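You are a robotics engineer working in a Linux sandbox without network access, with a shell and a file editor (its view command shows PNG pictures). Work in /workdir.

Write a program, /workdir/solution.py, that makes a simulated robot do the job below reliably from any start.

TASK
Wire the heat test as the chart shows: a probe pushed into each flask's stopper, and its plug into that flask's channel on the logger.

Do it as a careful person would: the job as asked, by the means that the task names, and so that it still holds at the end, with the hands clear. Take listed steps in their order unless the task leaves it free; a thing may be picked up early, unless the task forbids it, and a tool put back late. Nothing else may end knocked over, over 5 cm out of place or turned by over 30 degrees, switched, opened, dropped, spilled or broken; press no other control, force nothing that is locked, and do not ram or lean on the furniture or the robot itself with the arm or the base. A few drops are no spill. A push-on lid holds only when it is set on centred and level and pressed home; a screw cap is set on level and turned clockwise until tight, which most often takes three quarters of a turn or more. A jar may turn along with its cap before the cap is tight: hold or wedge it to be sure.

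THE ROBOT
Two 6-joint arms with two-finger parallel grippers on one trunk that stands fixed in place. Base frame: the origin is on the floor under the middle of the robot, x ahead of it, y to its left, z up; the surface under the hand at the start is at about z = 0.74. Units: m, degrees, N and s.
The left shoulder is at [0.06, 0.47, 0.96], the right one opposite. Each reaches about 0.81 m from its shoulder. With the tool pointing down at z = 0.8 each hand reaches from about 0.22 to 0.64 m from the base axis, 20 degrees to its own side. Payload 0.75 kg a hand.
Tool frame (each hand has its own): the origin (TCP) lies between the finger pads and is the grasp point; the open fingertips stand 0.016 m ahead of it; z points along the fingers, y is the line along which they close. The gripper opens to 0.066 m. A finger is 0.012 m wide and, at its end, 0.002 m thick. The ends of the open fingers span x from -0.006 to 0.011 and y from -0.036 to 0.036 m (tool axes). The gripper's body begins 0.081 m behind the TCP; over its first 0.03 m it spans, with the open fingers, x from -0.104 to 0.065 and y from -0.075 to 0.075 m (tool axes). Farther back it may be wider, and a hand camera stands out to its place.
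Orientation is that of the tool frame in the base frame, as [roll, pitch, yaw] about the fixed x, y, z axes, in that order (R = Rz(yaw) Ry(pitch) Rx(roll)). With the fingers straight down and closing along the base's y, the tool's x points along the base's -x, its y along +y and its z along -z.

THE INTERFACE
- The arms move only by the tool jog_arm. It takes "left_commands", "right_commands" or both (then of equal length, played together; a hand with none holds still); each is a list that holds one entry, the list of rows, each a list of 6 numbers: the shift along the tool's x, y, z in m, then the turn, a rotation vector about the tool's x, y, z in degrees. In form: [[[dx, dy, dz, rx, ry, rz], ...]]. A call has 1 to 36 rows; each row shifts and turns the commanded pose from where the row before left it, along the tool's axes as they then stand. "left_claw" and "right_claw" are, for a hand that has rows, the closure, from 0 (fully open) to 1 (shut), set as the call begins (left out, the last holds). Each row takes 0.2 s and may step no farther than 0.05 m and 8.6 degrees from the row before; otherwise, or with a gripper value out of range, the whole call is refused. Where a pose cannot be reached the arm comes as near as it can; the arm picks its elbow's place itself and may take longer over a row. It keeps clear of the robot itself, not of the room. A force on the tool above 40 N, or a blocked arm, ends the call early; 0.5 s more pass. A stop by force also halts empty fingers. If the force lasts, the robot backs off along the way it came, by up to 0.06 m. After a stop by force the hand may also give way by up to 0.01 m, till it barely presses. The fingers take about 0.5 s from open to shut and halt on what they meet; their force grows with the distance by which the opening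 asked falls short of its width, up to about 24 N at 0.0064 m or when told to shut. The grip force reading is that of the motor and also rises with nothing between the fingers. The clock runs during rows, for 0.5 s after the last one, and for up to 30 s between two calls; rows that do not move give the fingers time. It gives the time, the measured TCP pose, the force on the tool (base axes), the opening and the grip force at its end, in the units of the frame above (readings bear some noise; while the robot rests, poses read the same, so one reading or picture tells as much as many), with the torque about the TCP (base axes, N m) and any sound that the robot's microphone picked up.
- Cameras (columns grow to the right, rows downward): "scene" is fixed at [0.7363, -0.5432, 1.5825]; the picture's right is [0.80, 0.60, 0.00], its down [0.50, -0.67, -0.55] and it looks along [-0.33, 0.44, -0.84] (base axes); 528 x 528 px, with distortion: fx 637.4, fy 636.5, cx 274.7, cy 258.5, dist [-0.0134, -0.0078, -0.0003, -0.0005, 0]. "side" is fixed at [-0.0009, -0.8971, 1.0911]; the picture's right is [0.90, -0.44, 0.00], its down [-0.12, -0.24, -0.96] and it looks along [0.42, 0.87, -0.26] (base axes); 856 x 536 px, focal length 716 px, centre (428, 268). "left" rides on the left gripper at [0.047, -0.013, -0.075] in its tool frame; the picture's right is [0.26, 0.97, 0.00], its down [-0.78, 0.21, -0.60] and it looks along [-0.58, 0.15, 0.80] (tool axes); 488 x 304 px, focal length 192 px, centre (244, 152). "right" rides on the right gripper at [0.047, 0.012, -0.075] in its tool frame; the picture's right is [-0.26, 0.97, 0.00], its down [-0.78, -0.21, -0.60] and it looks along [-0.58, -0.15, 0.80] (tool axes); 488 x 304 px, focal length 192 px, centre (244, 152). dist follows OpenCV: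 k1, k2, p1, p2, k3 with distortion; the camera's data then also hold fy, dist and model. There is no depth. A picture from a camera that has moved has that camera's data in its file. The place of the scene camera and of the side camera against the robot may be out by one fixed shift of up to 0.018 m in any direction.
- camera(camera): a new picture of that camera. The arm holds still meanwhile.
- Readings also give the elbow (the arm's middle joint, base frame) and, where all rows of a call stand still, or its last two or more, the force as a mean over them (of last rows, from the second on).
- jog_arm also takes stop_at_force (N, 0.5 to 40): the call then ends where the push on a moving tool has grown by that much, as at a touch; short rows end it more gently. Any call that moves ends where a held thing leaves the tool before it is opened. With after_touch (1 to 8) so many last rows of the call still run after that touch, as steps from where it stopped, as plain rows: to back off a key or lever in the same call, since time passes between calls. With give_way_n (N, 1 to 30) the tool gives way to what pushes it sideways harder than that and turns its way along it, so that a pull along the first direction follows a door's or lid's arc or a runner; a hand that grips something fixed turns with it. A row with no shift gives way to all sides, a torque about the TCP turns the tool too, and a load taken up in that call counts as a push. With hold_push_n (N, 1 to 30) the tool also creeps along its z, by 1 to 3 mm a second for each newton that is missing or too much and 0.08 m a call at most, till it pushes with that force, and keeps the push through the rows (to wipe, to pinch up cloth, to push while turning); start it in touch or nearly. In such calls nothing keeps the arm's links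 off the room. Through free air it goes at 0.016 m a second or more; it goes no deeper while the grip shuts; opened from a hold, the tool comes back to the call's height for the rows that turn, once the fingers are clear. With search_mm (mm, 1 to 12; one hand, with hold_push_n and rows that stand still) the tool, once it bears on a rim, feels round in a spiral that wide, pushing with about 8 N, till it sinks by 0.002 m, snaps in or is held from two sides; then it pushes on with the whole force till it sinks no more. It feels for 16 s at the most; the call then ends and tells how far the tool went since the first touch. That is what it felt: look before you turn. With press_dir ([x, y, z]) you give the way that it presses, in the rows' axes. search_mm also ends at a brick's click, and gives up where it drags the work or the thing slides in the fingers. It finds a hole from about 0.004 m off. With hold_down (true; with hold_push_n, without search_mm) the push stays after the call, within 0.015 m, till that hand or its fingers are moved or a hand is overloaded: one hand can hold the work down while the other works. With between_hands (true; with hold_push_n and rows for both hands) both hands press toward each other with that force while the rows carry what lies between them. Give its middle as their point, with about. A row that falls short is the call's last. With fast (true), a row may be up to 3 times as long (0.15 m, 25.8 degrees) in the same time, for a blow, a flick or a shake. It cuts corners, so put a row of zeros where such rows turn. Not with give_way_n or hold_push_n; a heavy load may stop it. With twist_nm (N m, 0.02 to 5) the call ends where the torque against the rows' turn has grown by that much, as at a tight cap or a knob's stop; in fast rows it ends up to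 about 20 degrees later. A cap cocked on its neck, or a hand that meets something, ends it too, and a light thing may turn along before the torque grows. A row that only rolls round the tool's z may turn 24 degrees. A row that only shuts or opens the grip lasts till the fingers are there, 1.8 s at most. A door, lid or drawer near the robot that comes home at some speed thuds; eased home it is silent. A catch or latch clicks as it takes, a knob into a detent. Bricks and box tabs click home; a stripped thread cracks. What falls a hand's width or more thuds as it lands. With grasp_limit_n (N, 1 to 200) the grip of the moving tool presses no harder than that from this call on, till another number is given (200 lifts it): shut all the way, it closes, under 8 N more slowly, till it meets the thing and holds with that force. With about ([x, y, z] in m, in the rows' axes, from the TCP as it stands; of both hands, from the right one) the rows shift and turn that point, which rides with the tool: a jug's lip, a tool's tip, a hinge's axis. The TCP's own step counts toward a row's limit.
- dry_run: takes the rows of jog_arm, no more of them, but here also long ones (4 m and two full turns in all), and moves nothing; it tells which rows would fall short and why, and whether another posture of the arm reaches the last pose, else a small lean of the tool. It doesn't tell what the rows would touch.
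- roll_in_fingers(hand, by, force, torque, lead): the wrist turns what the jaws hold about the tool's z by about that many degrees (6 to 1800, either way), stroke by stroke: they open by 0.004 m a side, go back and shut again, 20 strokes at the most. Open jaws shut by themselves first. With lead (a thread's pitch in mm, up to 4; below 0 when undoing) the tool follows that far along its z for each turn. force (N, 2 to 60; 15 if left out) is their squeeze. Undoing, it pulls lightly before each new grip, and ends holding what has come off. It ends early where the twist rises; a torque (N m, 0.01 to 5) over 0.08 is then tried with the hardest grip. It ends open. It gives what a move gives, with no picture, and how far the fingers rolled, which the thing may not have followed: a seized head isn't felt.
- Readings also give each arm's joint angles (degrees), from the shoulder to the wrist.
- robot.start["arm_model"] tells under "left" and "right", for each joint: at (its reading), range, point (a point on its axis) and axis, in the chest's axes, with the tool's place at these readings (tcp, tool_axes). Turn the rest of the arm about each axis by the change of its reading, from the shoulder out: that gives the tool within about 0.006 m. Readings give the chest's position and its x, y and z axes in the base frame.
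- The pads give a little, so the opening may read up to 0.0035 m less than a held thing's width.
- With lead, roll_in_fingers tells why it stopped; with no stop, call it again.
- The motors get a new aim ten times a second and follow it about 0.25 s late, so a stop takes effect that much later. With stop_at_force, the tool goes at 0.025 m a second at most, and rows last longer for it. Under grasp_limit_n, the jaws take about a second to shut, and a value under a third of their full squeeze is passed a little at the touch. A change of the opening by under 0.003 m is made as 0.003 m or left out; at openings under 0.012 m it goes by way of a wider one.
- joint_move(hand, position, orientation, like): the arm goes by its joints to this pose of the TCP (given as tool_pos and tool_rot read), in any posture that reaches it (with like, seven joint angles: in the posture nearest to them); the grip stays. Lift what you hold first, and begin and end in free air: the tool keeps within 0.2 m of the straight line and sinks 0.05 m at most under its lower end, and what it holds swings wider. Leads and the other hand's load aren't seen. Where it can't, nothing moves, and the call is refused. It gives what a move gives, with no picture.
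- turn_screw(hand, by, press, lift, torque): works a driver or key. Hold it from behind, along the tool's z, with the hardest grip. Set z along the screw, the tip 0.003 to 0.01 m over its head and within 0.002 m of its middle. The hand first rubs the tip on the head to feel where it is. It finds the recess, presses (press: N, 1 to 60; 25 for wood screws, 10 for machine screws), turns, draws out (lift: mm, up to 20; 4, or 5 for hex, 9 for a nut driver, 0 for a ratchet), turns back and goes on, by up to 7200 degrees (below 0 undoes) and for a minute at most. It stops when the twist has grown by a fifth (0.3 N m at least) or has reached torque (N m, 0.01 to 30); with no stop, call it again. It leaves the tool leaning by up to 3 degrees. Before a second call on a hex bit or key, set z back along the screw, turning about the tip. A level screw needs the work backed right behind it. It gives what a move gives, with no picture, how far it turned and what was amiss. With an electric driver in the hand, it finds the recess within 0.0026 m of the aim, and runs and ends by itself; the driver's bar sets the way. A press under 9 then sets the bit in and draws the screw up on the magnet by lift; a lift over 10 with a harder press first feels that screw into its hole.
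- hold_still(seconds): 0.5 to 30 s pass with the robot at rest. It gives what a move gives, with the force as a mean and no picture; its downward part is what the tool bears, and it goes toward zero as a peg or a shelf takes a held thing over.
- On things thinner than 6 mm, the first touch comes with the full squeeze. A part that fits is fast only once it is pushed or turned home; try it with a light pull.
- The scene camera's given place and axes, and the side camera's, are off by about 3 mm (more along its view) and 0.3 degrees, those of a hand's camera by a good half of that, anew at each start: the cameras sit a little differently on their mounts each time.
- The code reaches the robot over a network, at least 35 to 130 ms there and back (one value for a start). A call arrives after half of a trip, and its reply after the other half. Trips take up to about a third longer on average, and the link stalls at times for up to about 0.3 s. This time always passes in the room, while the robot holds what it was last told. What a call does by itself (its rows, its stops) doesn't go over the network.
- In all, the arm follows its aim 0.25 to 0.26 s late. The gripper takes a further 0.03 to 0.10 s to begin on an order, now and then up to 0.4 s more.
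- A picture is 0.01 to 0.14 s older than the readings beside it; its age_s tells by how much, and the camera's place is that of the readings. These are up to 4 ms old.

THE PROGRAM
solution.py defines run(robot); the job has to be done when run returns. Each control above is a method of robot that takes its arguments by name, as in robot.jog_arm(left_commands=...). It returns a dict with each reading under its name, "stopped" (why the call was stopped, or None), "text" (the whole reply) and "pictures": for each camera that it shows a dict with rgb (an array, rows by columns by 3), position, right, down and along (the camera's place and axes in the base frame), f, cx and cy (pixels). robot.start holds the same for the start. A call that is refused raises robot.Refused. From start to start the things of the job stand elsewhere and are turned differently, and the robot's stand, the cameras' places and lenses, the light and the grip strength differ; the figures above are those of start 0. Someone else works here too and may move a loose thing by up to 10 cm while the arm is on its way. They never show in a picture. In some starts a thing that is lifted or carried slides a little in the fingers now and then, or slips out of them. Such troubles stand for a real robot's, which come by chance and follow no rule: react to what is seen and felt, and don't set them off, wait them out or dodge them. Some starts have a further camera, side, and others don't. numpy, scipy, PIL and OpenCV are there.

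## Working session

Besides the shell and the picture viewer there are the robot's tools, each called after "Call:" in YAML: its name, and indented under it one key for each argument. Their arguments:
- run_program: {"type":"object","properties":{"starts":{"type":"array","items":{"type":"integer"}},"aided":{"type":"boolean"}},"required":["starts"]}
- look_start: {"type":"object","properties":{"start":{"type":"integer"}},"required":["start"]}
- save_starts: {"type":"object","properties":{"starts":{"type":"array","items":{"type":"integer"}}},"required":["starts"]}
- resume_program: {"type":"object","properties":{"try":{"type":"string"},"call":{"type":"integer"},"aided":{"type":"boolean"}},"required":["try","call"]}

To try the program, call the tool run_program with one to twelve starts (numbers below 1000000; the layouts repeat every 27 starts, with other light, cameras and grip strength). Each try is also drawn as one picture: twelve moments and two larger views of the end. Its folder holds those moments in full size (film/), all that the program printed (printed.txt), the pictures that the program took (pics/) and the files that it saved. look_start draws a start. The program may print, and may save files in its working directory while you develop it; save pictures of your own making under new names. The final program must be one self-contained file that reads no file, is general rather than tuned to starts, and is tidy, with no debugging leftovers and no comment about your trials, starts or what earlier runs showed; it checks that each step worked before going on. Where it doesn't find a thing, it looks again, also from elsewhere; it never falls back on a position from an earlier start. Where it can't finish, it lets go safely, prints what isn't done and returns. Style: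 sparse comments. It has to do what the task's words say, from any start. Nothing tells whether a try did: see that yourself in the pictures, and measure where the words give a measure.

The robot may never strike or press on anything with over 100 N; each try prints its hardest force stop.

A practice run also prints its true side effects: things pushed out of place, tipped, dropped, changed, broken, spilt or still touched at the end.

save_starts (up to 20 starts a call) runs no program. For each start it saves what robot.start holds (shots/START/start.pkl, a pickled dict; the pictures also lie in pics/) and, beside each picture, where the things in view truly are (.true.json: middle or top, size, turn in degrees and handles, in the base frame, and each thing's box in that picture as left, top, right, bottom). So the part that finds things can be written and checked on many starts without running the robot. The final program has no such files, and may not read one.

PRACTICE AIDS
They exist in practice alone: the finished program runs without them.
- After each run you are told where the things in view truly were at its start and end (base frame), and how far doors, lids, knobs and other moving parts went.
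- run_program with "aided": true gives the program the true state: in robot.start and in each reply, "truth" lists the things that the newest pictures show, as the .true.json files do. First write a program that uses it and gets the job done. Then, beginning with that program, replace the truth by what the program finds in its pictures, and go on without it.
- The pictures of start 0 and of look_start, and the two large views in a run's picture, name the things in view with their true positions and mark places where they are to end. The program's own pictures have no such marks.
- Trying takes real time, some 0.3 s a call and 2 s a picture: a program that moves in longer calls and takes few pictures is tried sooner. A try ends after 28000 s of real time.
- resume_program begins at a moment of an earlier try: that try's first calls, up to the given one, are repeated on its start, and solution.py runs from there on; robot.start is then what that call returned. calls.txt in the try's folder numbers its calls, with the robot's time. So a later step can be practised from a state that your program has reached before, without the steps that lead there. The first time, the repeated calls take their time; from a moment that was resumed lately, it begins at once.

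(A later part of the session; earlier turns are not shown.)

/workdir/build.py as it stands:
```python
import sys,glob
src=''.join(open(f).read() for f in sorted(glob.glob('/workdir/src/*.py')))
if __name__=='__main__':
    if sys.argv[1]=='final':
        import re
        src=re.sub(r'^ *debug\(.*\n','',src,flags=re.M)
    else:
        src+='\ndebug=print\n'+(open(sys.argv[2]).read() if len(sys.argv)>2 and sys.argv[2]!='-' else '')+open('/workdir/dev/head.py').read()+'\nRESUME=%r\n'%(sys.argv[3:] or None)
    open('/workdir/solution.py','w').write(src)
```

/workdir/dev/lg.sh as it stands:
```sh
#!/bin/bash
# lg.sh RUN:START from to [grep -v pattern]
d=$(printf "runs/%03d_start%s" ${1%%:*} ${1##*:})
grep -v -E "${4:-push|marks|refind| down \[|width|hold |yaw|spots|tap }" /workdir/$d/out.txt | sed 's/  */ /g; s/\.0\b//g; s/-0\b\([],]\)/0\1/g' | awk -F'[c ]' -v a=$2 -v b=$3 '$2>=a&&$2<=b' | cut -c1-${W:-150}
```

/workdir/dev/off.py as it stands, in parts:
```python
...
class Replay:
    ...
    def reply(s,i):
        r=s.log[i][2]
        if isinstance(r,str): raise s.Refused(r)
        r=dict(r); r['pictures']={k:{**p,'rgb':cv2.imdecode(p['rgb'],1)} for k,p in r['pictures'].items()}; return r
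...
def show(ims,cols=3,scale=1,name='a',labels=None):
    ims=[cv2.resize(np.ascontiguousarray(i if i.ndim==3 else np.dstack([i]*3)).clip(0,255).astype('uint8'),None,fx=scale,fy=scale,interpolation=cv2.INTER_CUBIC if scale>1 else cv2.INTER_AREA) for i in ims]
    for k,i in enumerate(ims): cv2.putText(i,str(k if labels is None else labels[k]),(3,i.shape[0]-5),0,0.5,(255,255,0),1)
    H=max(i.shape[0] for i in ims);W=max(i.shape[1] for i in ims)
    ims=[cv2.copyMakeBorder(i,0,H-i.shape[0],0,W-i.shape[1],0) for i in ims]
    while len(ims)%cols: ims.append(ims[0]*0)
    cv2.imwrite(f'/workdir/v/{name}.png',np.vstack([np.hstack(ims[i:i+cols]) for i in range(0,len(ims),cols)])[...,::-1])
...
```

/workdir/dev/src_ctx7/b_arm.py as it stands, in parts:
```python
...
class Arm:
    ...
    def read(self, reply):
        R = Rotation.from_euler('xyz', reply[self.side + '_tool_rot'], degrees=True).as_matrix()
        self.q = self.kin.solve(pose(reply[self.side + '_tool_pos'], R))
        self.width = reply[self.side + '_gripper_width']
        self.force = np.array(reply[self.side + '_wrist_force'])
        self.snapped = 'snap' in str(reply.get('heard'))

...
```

```bash
cd /workdir && grep -E "Trying|Going|Not done|All leads" runs/031_start39/out.txt | cut -c1-140; dev/lg.sh 31:39 56 290 'push|chamfer|tap|aim|marks|pin |hold \[|refind|down \[|width|spots|lead on|mouth|carry|yaw|hold out'
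```

```text
[c108 p39] Trying again with the plug for socket 1: the logger has moved.
[c244 p61] Trying again with the plug for socket 2: a plug lies where it cannot be gripped.
[c267 p67] Trying again with the plug for socket 2: a plug lies where it cannot be gripped.
[c382 p88] Trying again with the plug for socket 3: a plug lies where it cannot be gripped.
[c494 p109] Trying again with the plug for socket 4: a plug lies where it cannot be gripped.
[c505 p114] Trying again with the plug for socket 4: a plug is not where it was.
[c529 p120] Trying again with the plug for socket 4: a plug lies where it cannot be gripped.
[c659 p143] Trying again with the plug for socket 6: a plug lies where it cannot be gripped.
[c683 p149] Trying again with the plug for socket 6: a plug lies where it cannot be gripped.
[c706 p155] Trying again with the plug for socket 6: a plug lies where it cannot be gripped.
[c730 p161] Trying again with the plug for socket 6: a plug lies where it cannot be gripped.
[c754 p167] Trying again with the plug for socket 6: a plug lies where it cannot be gripped.
[c778 p173] Trying again with the plug for socket 6: a plug lies where it cannot be gripped.
[c803 p179] Trying again with the plug for socket 6: a plug lies where it cannot be gripped.
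[c826 p185] Trying again with the plug for socket 6: a plug lies where it cannot be gripped.
[c1124 p226] Not done: the plug for socket 6.
[c56 p26] calibration 7720 3565 0.16277623791130863 
[c56 p26] [[-0.521 -0.1708 -0.0667 0.5546 -1.2349 3.4474 0.0338 0.0782 0.2019 0.2301 0.2893 -4.8222 -0.077 0.0548 0.0525]
[c56 p26] socket row 0.47630328
[c56 p26] holes [0.177, 0.175, 0.17, 0.166, 0.162, 0.095, 0.072, 0.067]
[c56 p26] chart [0.98 0.96 0.9 0.98 0.96] 0.18 0.36
[c56 p26] table 0.7417919356766789 wiring [[0, 1, 2, 3, 5], [3, 1, 4, 0, 2]] [[[0.265, 0.343], [0.217, 0.391], [0.352, 0.307], [0.316, 0.43], [0.438, 
[c58 p27] scan probe 1 looks; {0: [-1, 1], 1: [0, 1], 2: [-1, 0], 3: [-1, 0], 4: [-1, 0]} 5
[c60 p28] logger 0.77 [0. 0.] 0
[c62 p29] scan plug 1 looks; {0: [0, -1], 1: [0, 0], 2: [0, -1], 3: [0, -1], 4: [0, 0]} 5
[c62 p29] plans 12 6
[c62 p29] == grasp plug 2 [ 0.4078 -0.2886] [-0.05 -1. ] [38. 0. 0.]
[c75 p32] scan probe 1 looks; {0: [0, -1], 1: [0, -1], 2: [0, -1], 3: [0, -1], 4: [2, -16]} 5
[c75 p32] partner {2: 4}
[c79 p34] scan probe 1 looks; {0: [0, 0], 1: [0, 0], 2: [1, 0], 3: [0, 0], 4: [0, -1]} 5
[c79 p34] == grasp probe 4 [0.4393 0.3421] [0.06 1. ] [20. 28. 0.]
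[c108 p39] logger 0.59 [12. 6.] -8
[c108 p39] Trying again with the plug for socket 1: the logger has moved.
[c108 p39] lay probe 4 [0.36 0.48] [0. 1.] 0.5
[c113 p39] lay plug 2 [ 0.4 -0.32] [ 0. -1.] True
[c124 p41] scan probe 2 looks; {0: [1, 0], 1: [0, 0], 2: [4, 1], 3: [1, 0], 4: [27, -159]} 5
[c128 p42] logger 0.76 [14. 6.] -6
[c130 p43] scan plug 1 looks; {0: [3, 0], 1: [0, 0], 2: [-2, 6], 3: [0, 0], 4: [0, 0]} 5
[c130 p43] plans 5 13
[c130 p43] == grasp plug 0 [ 0.3663 -0.3182] [ 0.01 -1. ] [41. 0. 0.]
[c144 p46] scan probe 1 looks; {0: [-2, 0], 1: [0, 0], 2: [0, -27], 3: [-1, 0], 4: [-1, 0]} 5
[c144 p46] partner {2: 4, 0: 2}
[c148 p48] scan probe 1 looks; {0: [1, -1], 1: [1, -1], 2: [1, 0], 3: [1, -1], 4: [0, 0]} 5
[c148 p48] == grasp probe 2 [0.355 0.2791] [-0.03 1. ] [41. 0. 0.]
[c179 p53] logger 0.67 [-2. 0.] -2
[c213 p55] seat True 1.5
[c213 p55] lay probe 2 [0.36 0.5 ] [0. 1.] 0.5
[c222 p56] scan probe 1 looks; {0: [0, 0], 1: [0, 0], 2: [-2, 8], 3: [0, 0], 4: [-3, 0]} 5
[c225 p57] logger 0.74 [0. 0.] -2
[c227 p58] scan plug 1 looks; {1: [0, 0], 2: [-1, 1], 3: [0, 0], 4: [0, 0]} 4
[c227 p58] plans None 6
[c227 p58] == grasp plug 2 [ 0.3975 -0.3137] [-0.47 -0.88] [20. 0. 0.]
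[c236 p60] lay plug 2 [ 0.4 -0.32] [ 0. -1.] True
[c244 p61] scan plug 1 looks; {1: [0, 0], 2: [-4, 6], 3: [-1, 0], 4: [-1, 0]} 4
[c244 p61] Trying again with the plug for socket 2: a plug lies where it cannot be gripped.
[c246 p62] scan probe 1 looks; {0: [0, 0], 1: [0, 0], 2: [1, 1], 3: [1, 1], 4: [-1, 0]} 5
[c248 p63] logger 0.75 [-2. 0.] -2
[c250 p64] scan plug 1 looks; {1: [0, 0], 2: [0, 0], 3: [1, 0], 4: [0, 0]} 4
[c250 p64] plans None 6
[c250 p64] == grasp plug 2 [ 0.3965 -0.3134] [-0.46 -0.89] [20. 0. 0.]
[c259 p66] lay plug 2 [ 0.4 -0.32] [ 0. -1.] True
[c267 p67] scan plug 1 looks; {1: [0, 0], 2: [-3, 6], 3: [0, 0], 4: [0, 0]} 4
[c267 p67] Trying again with the plug for socket 2: a plug lies where it cannot be gripped.
[c269 p68] scan probe 1 looks; {0: [0, 0], 1: [0, 0], 2: [0, 0], 3: [0, 0], 4: [2, 0]} 5
[c271 p69] logger 0.75 [2. 0.] 2
[c273 p70] scan plug 1 looks; {1: [0, 0], 2: [0, 0], 3: [0, 0], 4: [0, 0]} 4
[c273 p70] plans 4 6
[c273 p70] == grasp plug 1 [ 0.3122 -0.2182] [-0.01 -1. ] [41. 0. 0.]
[c287 p73] scan probe 1 looks; {0: [0, 0], 1: [0, 0], 2: [0, 0], 3: [3, -26], 4: [0, 1]} 5
[c287 p73] partner {2: 4, 0: 2, 1: 3}
```

View /workdir/runs/031_start39/film.png

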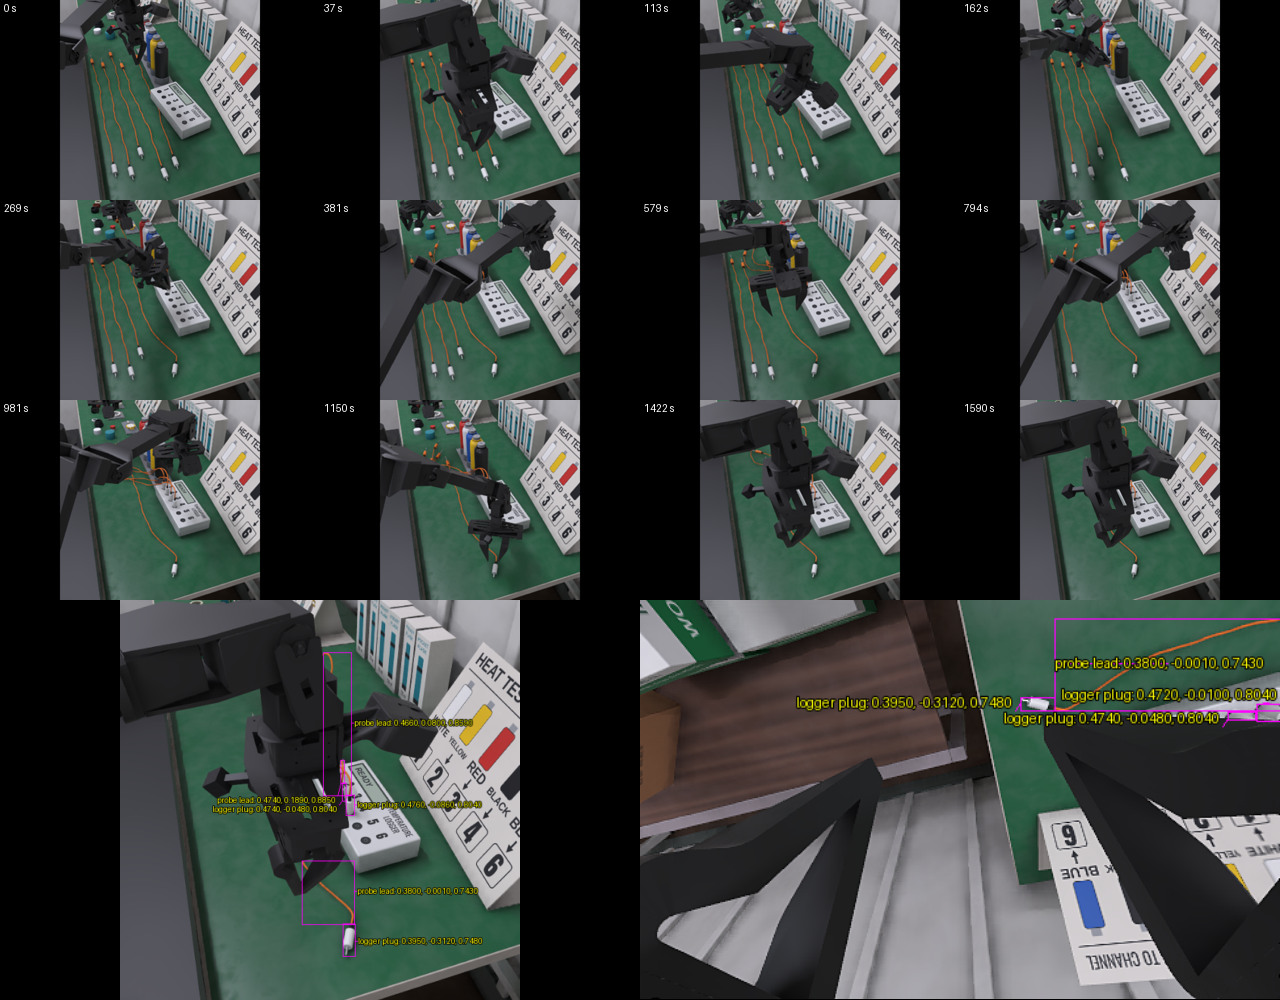

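```bash
cd /workdir && dev/lg.sh 31:43 870 1140 'push|chamfer|marks|pin |refind|down \[|width|lead on|carry|yaw|hold out' | cut -c1-140 | head -90
```

```text
[c877 p144] tap [ 0.4 -0.6 -0.4] [-1.4 -1.1 9.4]
[c880 p145] mouth [ 1.2 -0.2 -0.4] shift 0.5
[c887 p145] tap [ 0.9 0.4 -0.1] [-0.1 1.5 7.3]
[c887 p145] aim [-1. 1. 0.] at [-0.1 1.4 -0.1]
[c897 p145] tap [-0.4 0.6 -7.2] [-0.4 -1.2 2.1]
[c897 p145] aim [-1.9 0.8 0. ] at [-2.3 1.3 -7.2]
[c919 p146] seat True 0.8
[c921 p147] scan probe 1 looks; {4: [0, 0]} 1
[c921 p147] plans 5 7
[c921 p147] == grasp probe 4 [0.3313 0.4256] [0.18 0.98] [41. 0. 0.]
[c934 p150] hold [-0.4 0.1 -0.8] [ 0.4 -0.5] 1 0.6 True
[c941 p153] hold [-0.1 -0.1 -0.6] [0.4 0.5] 0.5 0.4 True
[c941 p153] spots [[-0.9, 1.1], [-1.1, 1.6], [-0.9, 1.1]]
[c949 p153] tap [ 1.4 -2.1 0.5] [ 2.4 -1.5 6.1]
[c952 p154] mouth [ 0.5 -2.9 0.5] shift 0.5
[c960 p154] tap [ 0.2 0.3 -0.6] [-0.1 0.6 9.5]
[c964 p154] aim [-1.1 1.1 0. ] at [ 3.8 2.1 -0.9]
[c974 p154] tap [ 0.9 -0.4 -0.4] [2.2 0.3 6.5]
[c974 p154] aim [-1.1 1.1 0. ] at [-0.3 0.7 -0.4]
[c985 p154] tap [ 1.8 0.4 -0.8] [ 4.4 -1. 9. ]
[c989 p154] aim [-1.9 1.7 0. ] at [ 7.1 3.5 -2.1]
[c1000 p154] tap [ 0.5 0.3 -2.9] [2.1 0.9 9.7]
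[c1004 p154] aim [-1.9 1.7 0. ] at [ 7.5 0.9 -7.7]
[c1029 p155] Trying again with the probe for socket 3: the probe is not seen between the fingers.
[c1029 p155] Going on although a probe has slipped out.
[c1063 p170] scan probe 15 looks; {4: [267, -116]} 1
[c1063 p170] plans None None
[c1063 p170] Trying again with the probe for socket 3: a probe lies where it cannot be gripped.
[c1070 p173] scan probe 3 looks; {4: [-182, -86]} 1
[c1070 p173] plans None 19
[c1070 p173] == grasp probe 4 [0.4181 0.2227] [-0.78 -0.63] [-20. 0. 0.]
[c1075 p174] Trying again with the probe for socket 3: a probe is not where it was.
[c1122 p194] scan probe 20 looks; {4: [180, 139]} 1
[c1122 p194] plans None None
[c1122 p194] Trying again with the probe for socket 3: a probe lies where it cannot be gripped.
[c1132 p199] scan probe 5 looks; {4: [1, -45]} 1
[c1132 p199] plans None None
[c1132 p199] Trying again with the probe for socket 3: a probe lies where it cannot be gripped.
[c1134 p200] scan probe 1 looks; {4: [14, -18]} 1
[c1134 p200] plans None None
[c1134 p200] Trying again with the probe for socket 3: a probe lies where it cannot be gripped.
[c1136 p201] scan probe 1 looks; {4: [2, -1]} 1
[c1136 p201] plans None None
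[c1136 p201] Trying again with the probe for socket 3: a probe lies where it cannot be gripped.
[c1138 p202] scan probe 1 looks; {4: [0, 0]} 1
[c1138 p202] plans None None
[c1138 p202] Trying again with the probe for socket 3: a probe lies where it cannot be gripped.
[c1139 p202] Not done: the probe for socket 3.
```

View /workdir/runs/031_start43/film.png

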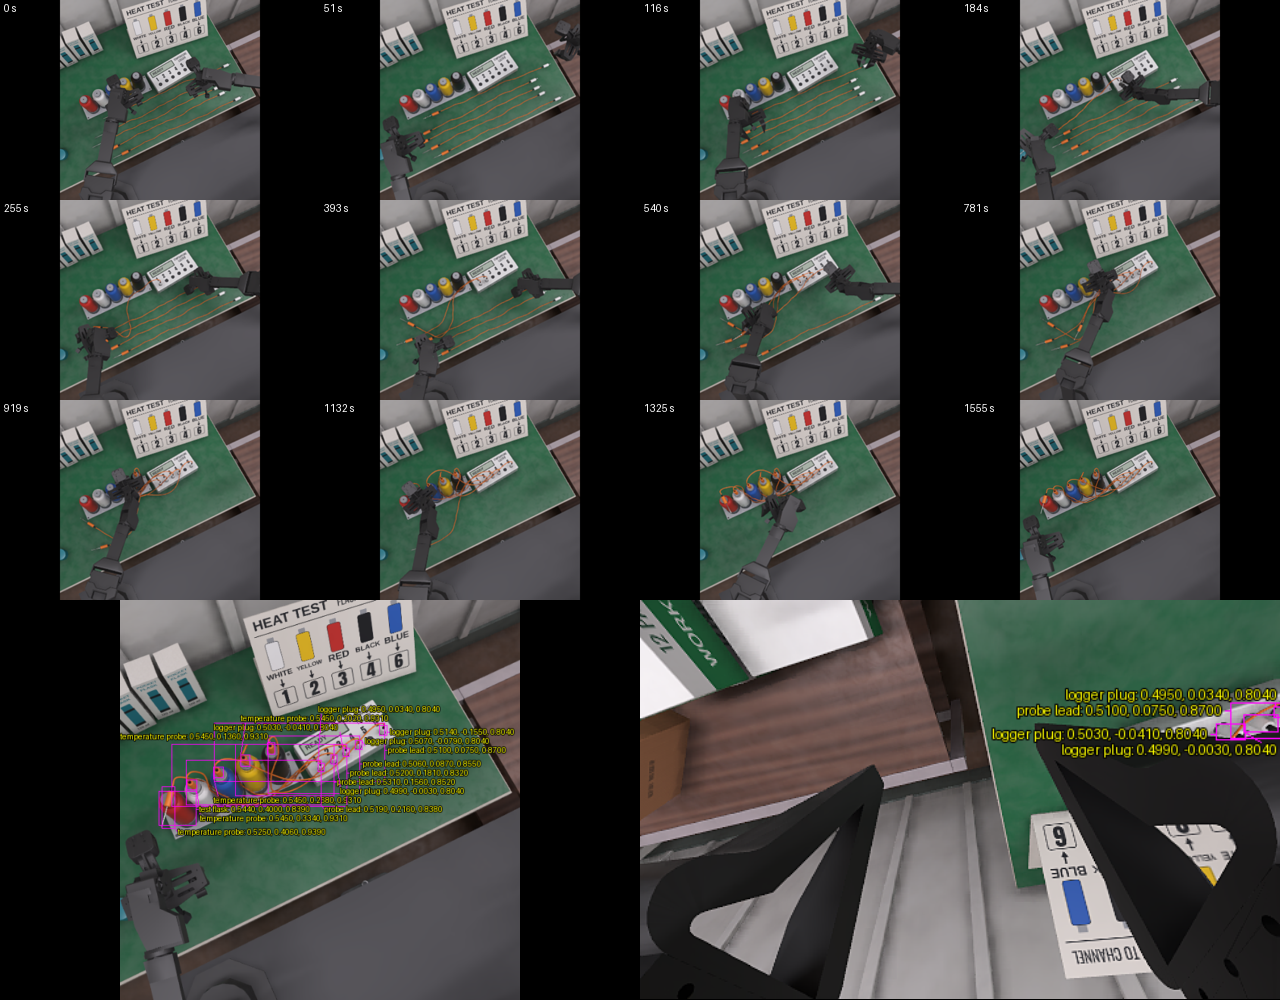

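```bash
cd /workdir && dev/lg.sh 31:43 930 1030 'refind|down \[|width|lead on|carry|hold out' | cut -c1-140; cat dev/pv.py
```

```text
[c934 p150] pin 0.2 2.3 2.98
[c934 p150] marks [[-36.75, 1.5], [1, 1.5], [49, -0.5]] 7.7
[c934 p150] hold [-0.4 0.1 -0.8] [ 0.4 -0.5] 1 0.6 True
[c934 p150] yaw 25 slack [29.] gap [0.0121]
[c941 p153] pin 0 0 2.26
[c941 p153] marks [[-36.5, 0.25], [1.5, 0.25], [49.5, 0.5]] 11
[c941 p153] hold [-0.1 -0.1 -0.6] [0.4 0.5] 0.5 0.4 True
[c941 p153] spots [[-0.9, 1.1], [-1.1, 1.6], [-0.9, 1.1]]
[c949 p153] tap [ 1.4 -2.1 0.5] [ 2.4 -1.5 6.1]
[c952 p154] mouth [ 0.5 -2.9 0.5] shift 0.5
[c960 p154] tap [ 0.2 0.3 -0.6] [-0.1 0.6 9.5]
[c961 p154] chamfer [ 0.7 1. -0.7]
[c962 p154] chamfer [ 1.2 1.4 -0.7]
[c963 p154] chamfer [ 2.3 1.7 -0.6]
[c964 p154] chamfer [ 3.8 2.1 -0.9]
[c964 p154] aim [-1.1 1.1 0. ] at [ 3.8 2.1 -0.9]
[c974 p154] tap [ 0.9 -0.4 -0.4] [2.2 0.3 6.5]
[c974 p154] aim [-1.1 1.1 0. ] at [-0.3 0.7 -0.4]
[c985 p154] tap [ 1.8 0.4 -0.8] [ 4.4 -1. 9. ]
[c986 p154] chamfer [ 1. 2.6 -1. ]
[c987 p154] chamfer [ 2.8 2.6 -1.1]
[c988 p154] chamfer [ 4.7 2.9 -1.5]
[c989 p154] chamfer [ 7.1 3.5 -2.1]
[c989 p154] aim [-1.9 1.7 0. ] at [ 7.1 3.5 -2.1]
[c1000 p154] tap [ 0.5 0.3 -2.9] [2.1 0.9 9.7]
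[c1001 p154] chamfer [ 0.4 1.3 -3.7]
[c1002 p154] chamfer [ 2.3 0.9 -4.6]
[c1003 p154] chamfer [ 5. 0.3 -5.7]
[c1004 p154] chamfer [ 7.5 0.9 -7.7]
[c1004 p154] aim [-1.9 1.7 0. ] at [ 7.5 0.9 -7.7]
[c1005 p154] push [ 7. -0.3 -7.4] [ 6.5 -0.9 3. ] 6 [-0.1 -0.3 0.2] False
[c1006 p154] push [ 3.8 1.1 -7.5] [ 6.5 -1.2 3.8] 9 [-0.2 -0.1 0.7] False
[c1007 p154] push [ 2.9 1.8 -7.4] [ 6.3 -1.7 6.1] 12 [-0.2 -0.4 0.6] False
[c1008 p154] push [ 3.4 1.2 -8.2] [ 4.8 -0.7 11.3] 14 [-0.6 -0.3 0.4] False
[c1009 p154] push [ -3. 6.8 -28.9] [0.2 0.2 0.8] 0 [0.4 2.5 0.6] False
[c1010 p154] push [ -1. 3.8 -34.3] [ 5.3 -2.1 -0.9] 0 [ 0.2 0.2 -0. ] False
[c1011 p154] push [ -0.6 1.3 -39.8] [-0.6 0. 3.1] 0 [-0. -0.2 -0.1] False
[c1012 p154] push [ -1. 0.8 -43.5] [-3.4 -0.3 2.3] 0 [ 0.1 0.2 -0.2] False
[c1013 p154] push [ 0.9 -0.6 -46.1] [ 0. -0.9 4.5] 0 [-0. -0.5 -0. ] False
[c1014 p154] push [ 1.8 -1. -46.4] [-6.7 1.9 7.3] 3 [ 0.2 -0.5 -0.3] False
[c1015 p154] push [ 1.6 -1.1 -46.4] [-6.5 1.7 6.7] 6 [ 0.2 -0.2 -0.1] False
[c1016 p154] push [ 1.2 -1.5 -46.4] [ 1.7 -0.9 7.5] 9 [ 0.1 -0.1 -0.1] False
[c1017 p154] push [ 1. -1. -46.5] [ 1.4 -1.9 9. ] 12 [-0. -0.3 0.1] False
[c1018 p154] push [ -0.1 -1.9 -47. ] [-1.6 -0.2 14.3] 14 [-0.1 -0.2 -0.1] False
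[c1019 p154] push [ 0. -2.6 -47.1] [-3.4 1.1 18.4] 17 [-0. -0.3 -0.2] False
[c1020 p154] push [ -0.1 1.2 -47.3] [-5.6 0.6 21.8] 20 [0.7 0.1 0.1] False
[c1021 p154] push [ -4.9 -3.9 -47.8] [ 1. -1.1 16.6] 22 [-1.1 0. 0. ] False
[c1022 p154] push [ -1.5 -1.3 -47.5] [-6.9 2.8 21.4] 25 [ 0.6 -0.1 0.1] False
[c1023 p154] push [ -5.8 0.9 -51.7] [-0.1 -2.7 24. ] 23 [0.2 0.6 0.2] False
[c1029 p155] Trying again with the probe for socket 3: the probe is not seen between the fingers.
[c1029 p155] Going on although a probe has slipped out.
# pv.py [scale cols] RUN:START/pic ...   (pic numbers as in out.txt)
exec(open('/workdir/dev/off.py').read())
a=sys.argv[1:]; scale,cols=float(a[0]),int(a[1]); ims=[]; R={}; lab=[]
for t in a[2:]:
    if '/' in t: d,t=t.split('/')
    if d not in R: r=Replay(d); R[d]=r,[i for i,l in enumerate(r.log) if l[0]=='camera']
    r,idx=R[d]; ims.append(list(r.reply(idx[int(t)-1])['pictures'].values())[0]['rgb']); lab.append(d+'/'+t)
show(ims,cols,scale,labels=lab)
```

```bash
cd /workdir && python3 dev/pv.py 2 2 31:43/152 153 154 155
```

```text
(no output)
```

View /workdir/v/a.png

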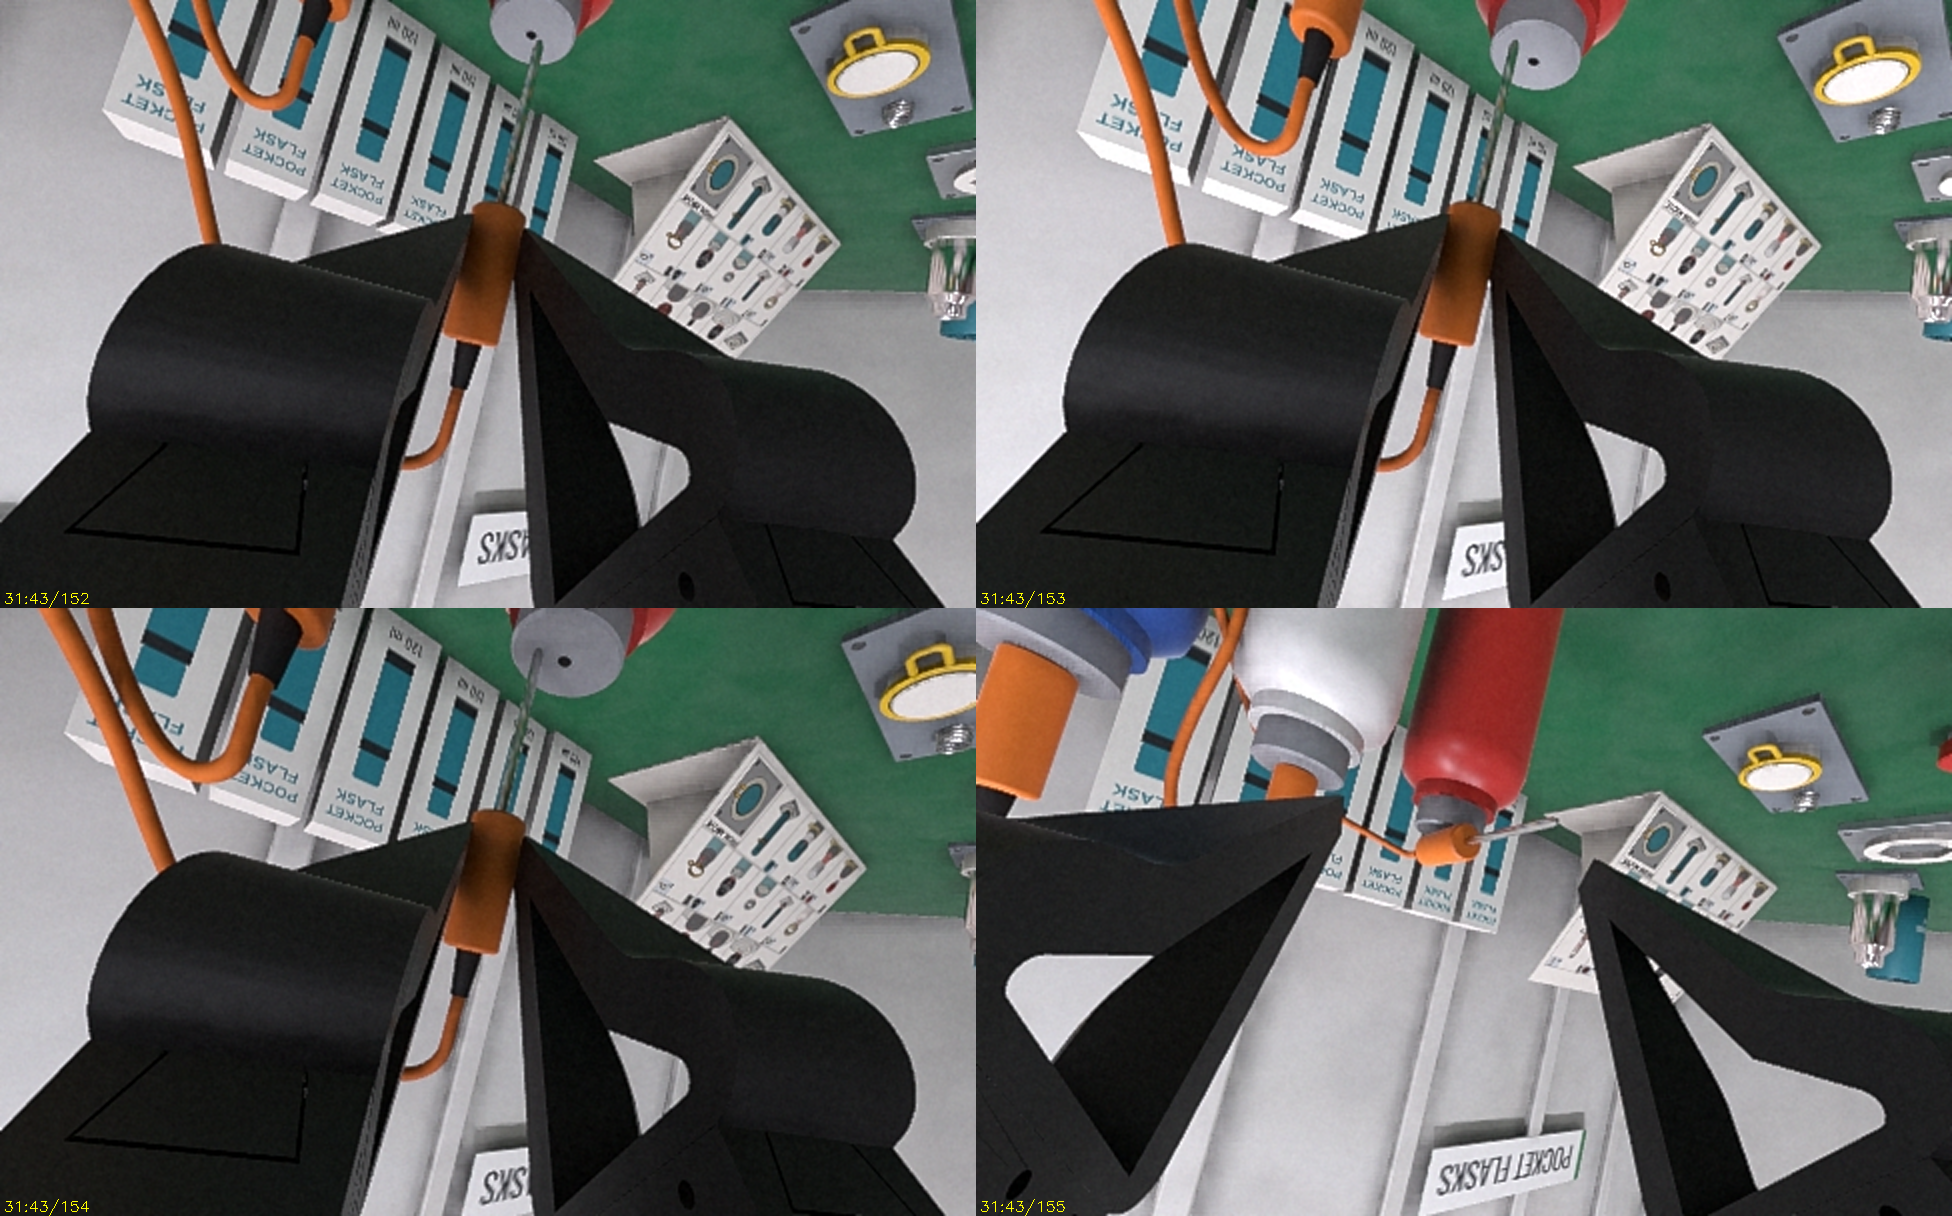

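```bash
cd /workdir && for s in 39 40 41 43; do echo == $s; awk '/grasp probe/{g=$0} /yaw/{y=$0} {print}' runs/031_start$s/out.txt | sed 's/  */ /g' | awk -v s=$s 'BEGIN{p=0} /== grasp probe/{p=1} /== grasp plug/{p=0} p' | grep -E "aim|seat|Trying|mouth|yaw" | awk -F'[c ]' '$2>520' | cut -c1-75 | awk '{ORS=/seat|Trying/?"\n":" | "; $2=""; print}' | tail -7 | cut -c1-900; done
```

```text
== 39
[c604  mouth [ 0.1 0.9 -0. ] shift 0.0 | [c612  aim [-1. -0.2 0. ] at [-1. -1.2 -2.1] | [c628  seat True 1.5
[c841  yaw 0 slack [38.] gap [0.0138] | [c861  mouth [ 1.6 -0.2 -1.1] shift 0.3 | [c869  aim [-1.5 1. 0. ] at [-1.9 -0. -8.4] | [c890  seat True -0.3
[c906  yaw 0 slack [31.] gap [0.0131] | [c924  mouth [ 0.7 0.6 -0.2] shift 0.5 | [c930  aim [-1.8 0.8 0. ] at [-1.8 -0.3 -7.6] | [c954  seat True 3.0
[c973  seat True 3.3
[c988  yaw 10 slack [27.] gap [0.0139] | [c1006  mouth [ 0.8 0.2 -0.5] shift 0.0 | [c1014  aim [-1.6 0.8 0. ] at [-2.1 0.3 -8.1] | [c1035  seat True 0.0
[c1068  yaw 20 slack [29.] gap [0.0121] | [c1087  mouth [ 1.1 -0.8 -0.4] shift 0.5 | [c1094  aim [-1.6 0.8 0. ] at [-0. 1.3 -0.4] | [c1103  aim [-2.3 0.9 0. ] at [-2.1 1.2 -7.9] | [c1123  seat True -0.3
== 40
[c526  yaw 0 slack [36.] gap [0.0149] | [c544  mouth [ 2.3 -0.1 -1.4] shift 0.8 | [c553  aim [-1.5 1. 0. ] at [-0.2 0.8 0.1] | [c563  aim [-2.2 1.2 0. ] at [-3. 0.6 -9.1] | [c586  seat True 1.5
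[c599  yaw 0 slack [33.] gap [0.0147] | [c618  mouth [ 1.7 -0.6 -1.1] shift 0.8 | [c626  aim [-2. 1. 0.] at [ -2.4 1. -10.3] | [c649  seat True 1.0
[c664  yaw 0 slack [28.] gap [0.0138] | [c684  mouth [ 1.9 0.3 -1.6] shift 0.8 | [c693  aim [-2.2 1. 0. ] at [-2.4 0.4 -8.3] | [c714  seat True 1.3
[c729  yaw 5 slack [25.] gap [0.0139] | [c749  mouth [ 3.1 0.1 -1.5] shift 0.3 | [c757  aim [-2.2 0.9 0. ] at [-5. 1.3 -9.9] | [c778  seat True 1.3
[c812  yaw 15 slack [28.] gap [0.015] | [c831  mouth [ 0.3 -0. -0.6] shift -0.8 | [c838  aim [-2.2 1.4 0. ] at [-0.9 1.4 0.3] | [c848  aim [-3. 1.3 0. ] at [-2.2 1.9 -0. ] | [c858  aim [-2.5 0.2 0. ] at [-1.6 0.4 -0.1] | [c867  aim [-2.1 2.9 0. ] at [-0.9 3.1 -0.1] | [c877  aim [-3.8 1.3 0. ] at [-3.2 0.8 0. ] | [c887  aim [-3.4 2.7 0. ] at [-1.9 4.4 0.2] | [c917  Trying again with the probe for socket 3: a probe did not find
[c938  yaw 15 slack [29.] gap [0.0133] | [c960  mouth [ 2.1 0.8 -1.9] shift 1.0 | [c969  aim [-2.2 1.4 0. ] at [-1.7 1.2 -9.3] | [c992  seat True 1.3
== 41
[c571  mouth [-2.2 0. 0.9] shift -0.5 | [c582  aim [-0.5 0.3 0. ] at [ 1.6 0.3 -4.1] | [c597  seat True 0.8
[c616  yaw 0 slack [34.] gap [0.015] | [c636  mouth [ 1.6 0.2 -1.3] shift 0.0 | [c645  aim [-1.3 1.3 0. ] at [-1.5 0.8 -8.4] | [c662  seat True 0.3
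[c681  yaw 0 slack [43.] gap [0.0158] | [c702  mouth [ 1.7 -0.4 -0.6] shift 0.3 | [c711  aim [-1.2 1. 0. ] at [-1.6 1. -8.3] | [c732  seat True -0.3
[c746  yaw 0 slack [36.] gap [0.0123] | [c773  mouth None shift 1.5 | [c794  Trying again with the probe for socket 6: a probe did not find
[c814  yaw 0 slack [36.] gap [0.0135] | [c832  mouth [ 1. -1.4 0.3] shift -1.8 | [c849  mouth [ 1.5 -0.4 -0.7] shift -0.5 | [c856  aim [-1.5 1. 0. ] at [-2.5 0.8 -7.8] | [c877  seat True 0.3
[c891  yaw 0 slack [28.] gap [0.0137] | [c911  mouth [ 0.6 0.1 -0.5] shift 0.5 | [c918  aim [-1.5 1. 0. ] at [-1.3 0.2 -7. ] | [c940  seat True 0.5
[c953  yaw 5 slack [26.] gap [0.014] | [c973  mouth [ 2.2 -0.4 -0.7] shift 0.5 | [c982  aim [-1.4 0.9 0. ] at [ -0.8 1.8 -11. ] | [c1003  seat True 0.5
== 43
[c1063  Trying again with the probe for socket 3: a probe lies where i
[c1075  Trying again with the probe for socket 3: a probe is not where
[c1122  Trying again with the probe for socket 3: a probe lies where i
[c1132  Trying again with the probe for socket 3: a probe lies where i
[c1134  Trying again with the probe for socket 3: a probe lies where i
[c1136  Trying again with the probe for socket 3: a probe lies where i
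[c1138  Trying again with the probe for socket 3: a probe lies where i
```

```bash
cd /workdir && dev/lg.sh 31:40 790 918 'refind|down \[|lead on|carry|hold out|push|chamfer|aim|tap' | cut -c1-130; echo; dev/lg.sh 31:41 735 795 'refind|down \[|lead on|carry|hold out|push|chamfer|aim' | cut -c1-130;
```

```text
[c790 p142] width 0.0126
[c791 p142] lay probe 3 [0.42 0.4 ] [0. 1.] 0.53
[c799 p143] scan probe 1 looks; {3: [-8, 17]} 1
[c799 p143] == grasp probe 3 [0.4123 0.4171] [-0.52 0.86] [41. 8. -6.]
[c809 p145] width 0.0126
[c812 p146] pin 0 0.6 2.97
[c812 p146] marks [[-34.75, 0.25], [4.25, 0.25], [53.5, -0.25]] 7.7
[c812 p146] hold [ 1.7 -0.3 0. ] [ 2. -0.2] 0.3 0.2 True
[c812 p146] yaw 15 slack [28.] gap [0.015]
[c820 p149] pin 0 0 2.22
[c820 p149] marks [[-36.75, 0], [1.75, 0], [49.5, 0.25]] 4.6
[c820 p149] hold [-0.3 -0.2 -0.3] [0.4 0.4] 0.2 0.2 True
[c820 p149] spots [[0.5, -2.3], None, [-0.7, -1.1]]
[c831 p150] mouth [ 0.3 -0. -0.6] shift -0.8
[c896 p153] pin -0.2 0 2.02
[c896 p153] marks [[-35.25, 0.75], [3.5, 0.75], [52, 0.75]] 2.1
[c896 p153] hold [ 1.3 0.1 -0.1] [1.1 0.5] 0.1 0 False
[c896 p153] spots [[-0.3, -1.7], [-0.3, -1.4], [-0.3, -1.7]]
[c903 p156] pin 0.2 -0.6 2.24
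[c903 p156] marks [[-36.25, 0.25], [2.75, 0.25], [50.75, 1.25]] 1.9
[c903 p156] hold [ 0.2 -0. 0.1] [0.7 1. ] 0.3 0.1 False
[c903 p156] spots [[-0.4, -1.5], [0.9, 8.9], [-0.3, -1.5]]
[c910 p159] pin 0.2 0 2.23
[c910 p159] marks [[-36.5, 0.5], [2.25, 0.5], [50.25, 1]] 2.5
[c910 p159] hold [-0. 0. -0.1] [0.6 0.8] 0.1 0 False
[c910 p159] spots [[-0.7, -1.5], [-0.7, -1.5], [0.1, -3.7]]
[c917 p162] pin 0 0 2.1
[c917 p162] marks [[-36.5, 0.5], [2.5, 0.5], [50.75, 1]] 1.7
[c917 p162] hold [0.1 0. 0.1] [0.9 0.7] 0.1 0.1 False
[c917 p162] spots [[-0.4, -1.6], [-0.7, -1.4], [-0.1, -2.9]]
[c917 p162] Trying again with the probe for socket 3: a probe did not find its opening.
[c917 p162] lay probe 3 [0.38 0.38] [-0.5 0.87] 0.52

[c743 p135] width 0.0129
[c746 p136] pin 0 -1.1 2.53
[c746 p136] marks [[-38, 0.25], [3.25, 0.25], [46.5, -4]] 0.7
[c746 p136] hold [-1.7 -1. 2.1] [-3.1 -2.5] 8.9 3.6 False
[c746 p136] yaw 0 slack [36.] gap [0.0123]
[c754 p139] pin 0 2.3 2.73
[c754 p139] marks [[-37, 0.25], [2.5, 0.25], [57.25, 0]] 2.7
[c754 p139] hold [ 0.4 -0.3 0.6] [ 6.7 -0.6] 1.7 0.3 False
[c754 p139] spots [[-3.4, -5], None, [0.1, -2.6]]
[c761 p142] pin 0 0.6 2.61
[c761 p142] marks [[-37, 0.75], [2.25, 0.75], [53.25, 0]] 3.6
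[c761 p142] hold [ 0.3 -0.1 0.3] [ 3.2 -0.3] 0.4 0.1 True
[c761 p142] spots [[-0.5, -0.2], None, [0.3, -0.4]]
[c770 p142] tap [ 0.9 -0.1 -0.5] [-0.7 0.8 7.6]
[c773 p143] mouth None shift 1.5
[c780 p146] pin 0.2 0 2.56
[c780 p146] marks [[-37.5, 0.75], [1.5, 0.75], [42, 1.25]] 2.1
[c780 p146] hold [-0.8 0.3 0.3] [-8.2 1.9] 3.2 0 False
[c780 p146] spots [None, None, None]
[c787 p149] pin 0.2 -0.6 2.58
[c787 p149] marks [[-37.25, 0.25], [1.5, 0.25], [50.5, 0]] 3.1
[c787 p149] hold [ 0.1 -0.2 -0.2] [1. 0.1] 0.1 0.1 False
[c787 p149] spots [[-1, -0.4], [-0.3, -0.3], [-0.2, -0.5]]
[c794 p152] pin -0.2 0 2.46
[c794 p152] marks [[-37.5, 0.75], [1.75, 0.75], [51.5, 0]] 3.3
[c794 p152] hold [ 0.1 -0.1 0.3] [ 1.7 -0.2] 0.1 0.1 False
[c794 p152] spots [None, None, [6.8, -5.5]]
[c794 p152] Trying again with the probe for socket 6: a probe did not find its opening.
[c794 p152] lay probe 0 [0.36 0.22] [0.5 0.87] 0.5
```

```bash
cd /workdir && cat > dev/pc.py <<'EOF'
# pc.py scale cols x0 y0 x1 y1 RUN:START/pic ...   crops
exec(open('/workdir/dev/off.py').read())
a=sys.argv[1:]; scale,cols=float(a[0]),int(a[1]); x0,y0,x1,y1=map(int,a[2:6]); ims=[]; R={}; lab=[]
for t in a[6:]:
    if '/' in t: d,t=t.split('/')
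    if d not in R: r=Replay(d); R[d]=r,[i for i,l in enumerate(r.log) if l[0]=='camera']
    r,idx=R[d]; ims.append(list(r.reply(idx[int(t)-1])['pictures'].values())[0]['rgb'][y0:y1,x0:x1]); lab.append(d+'/'+t)
show(ims,cols,scale,labels=lab)
EOF
python3 dev/pc.py 2.5 6 210 0 330 130 31:40/147 148 149 150 151 153 31:41/137 138 139 140 142 143 144 146 147 149 150 152
```

```text
(no output)
```

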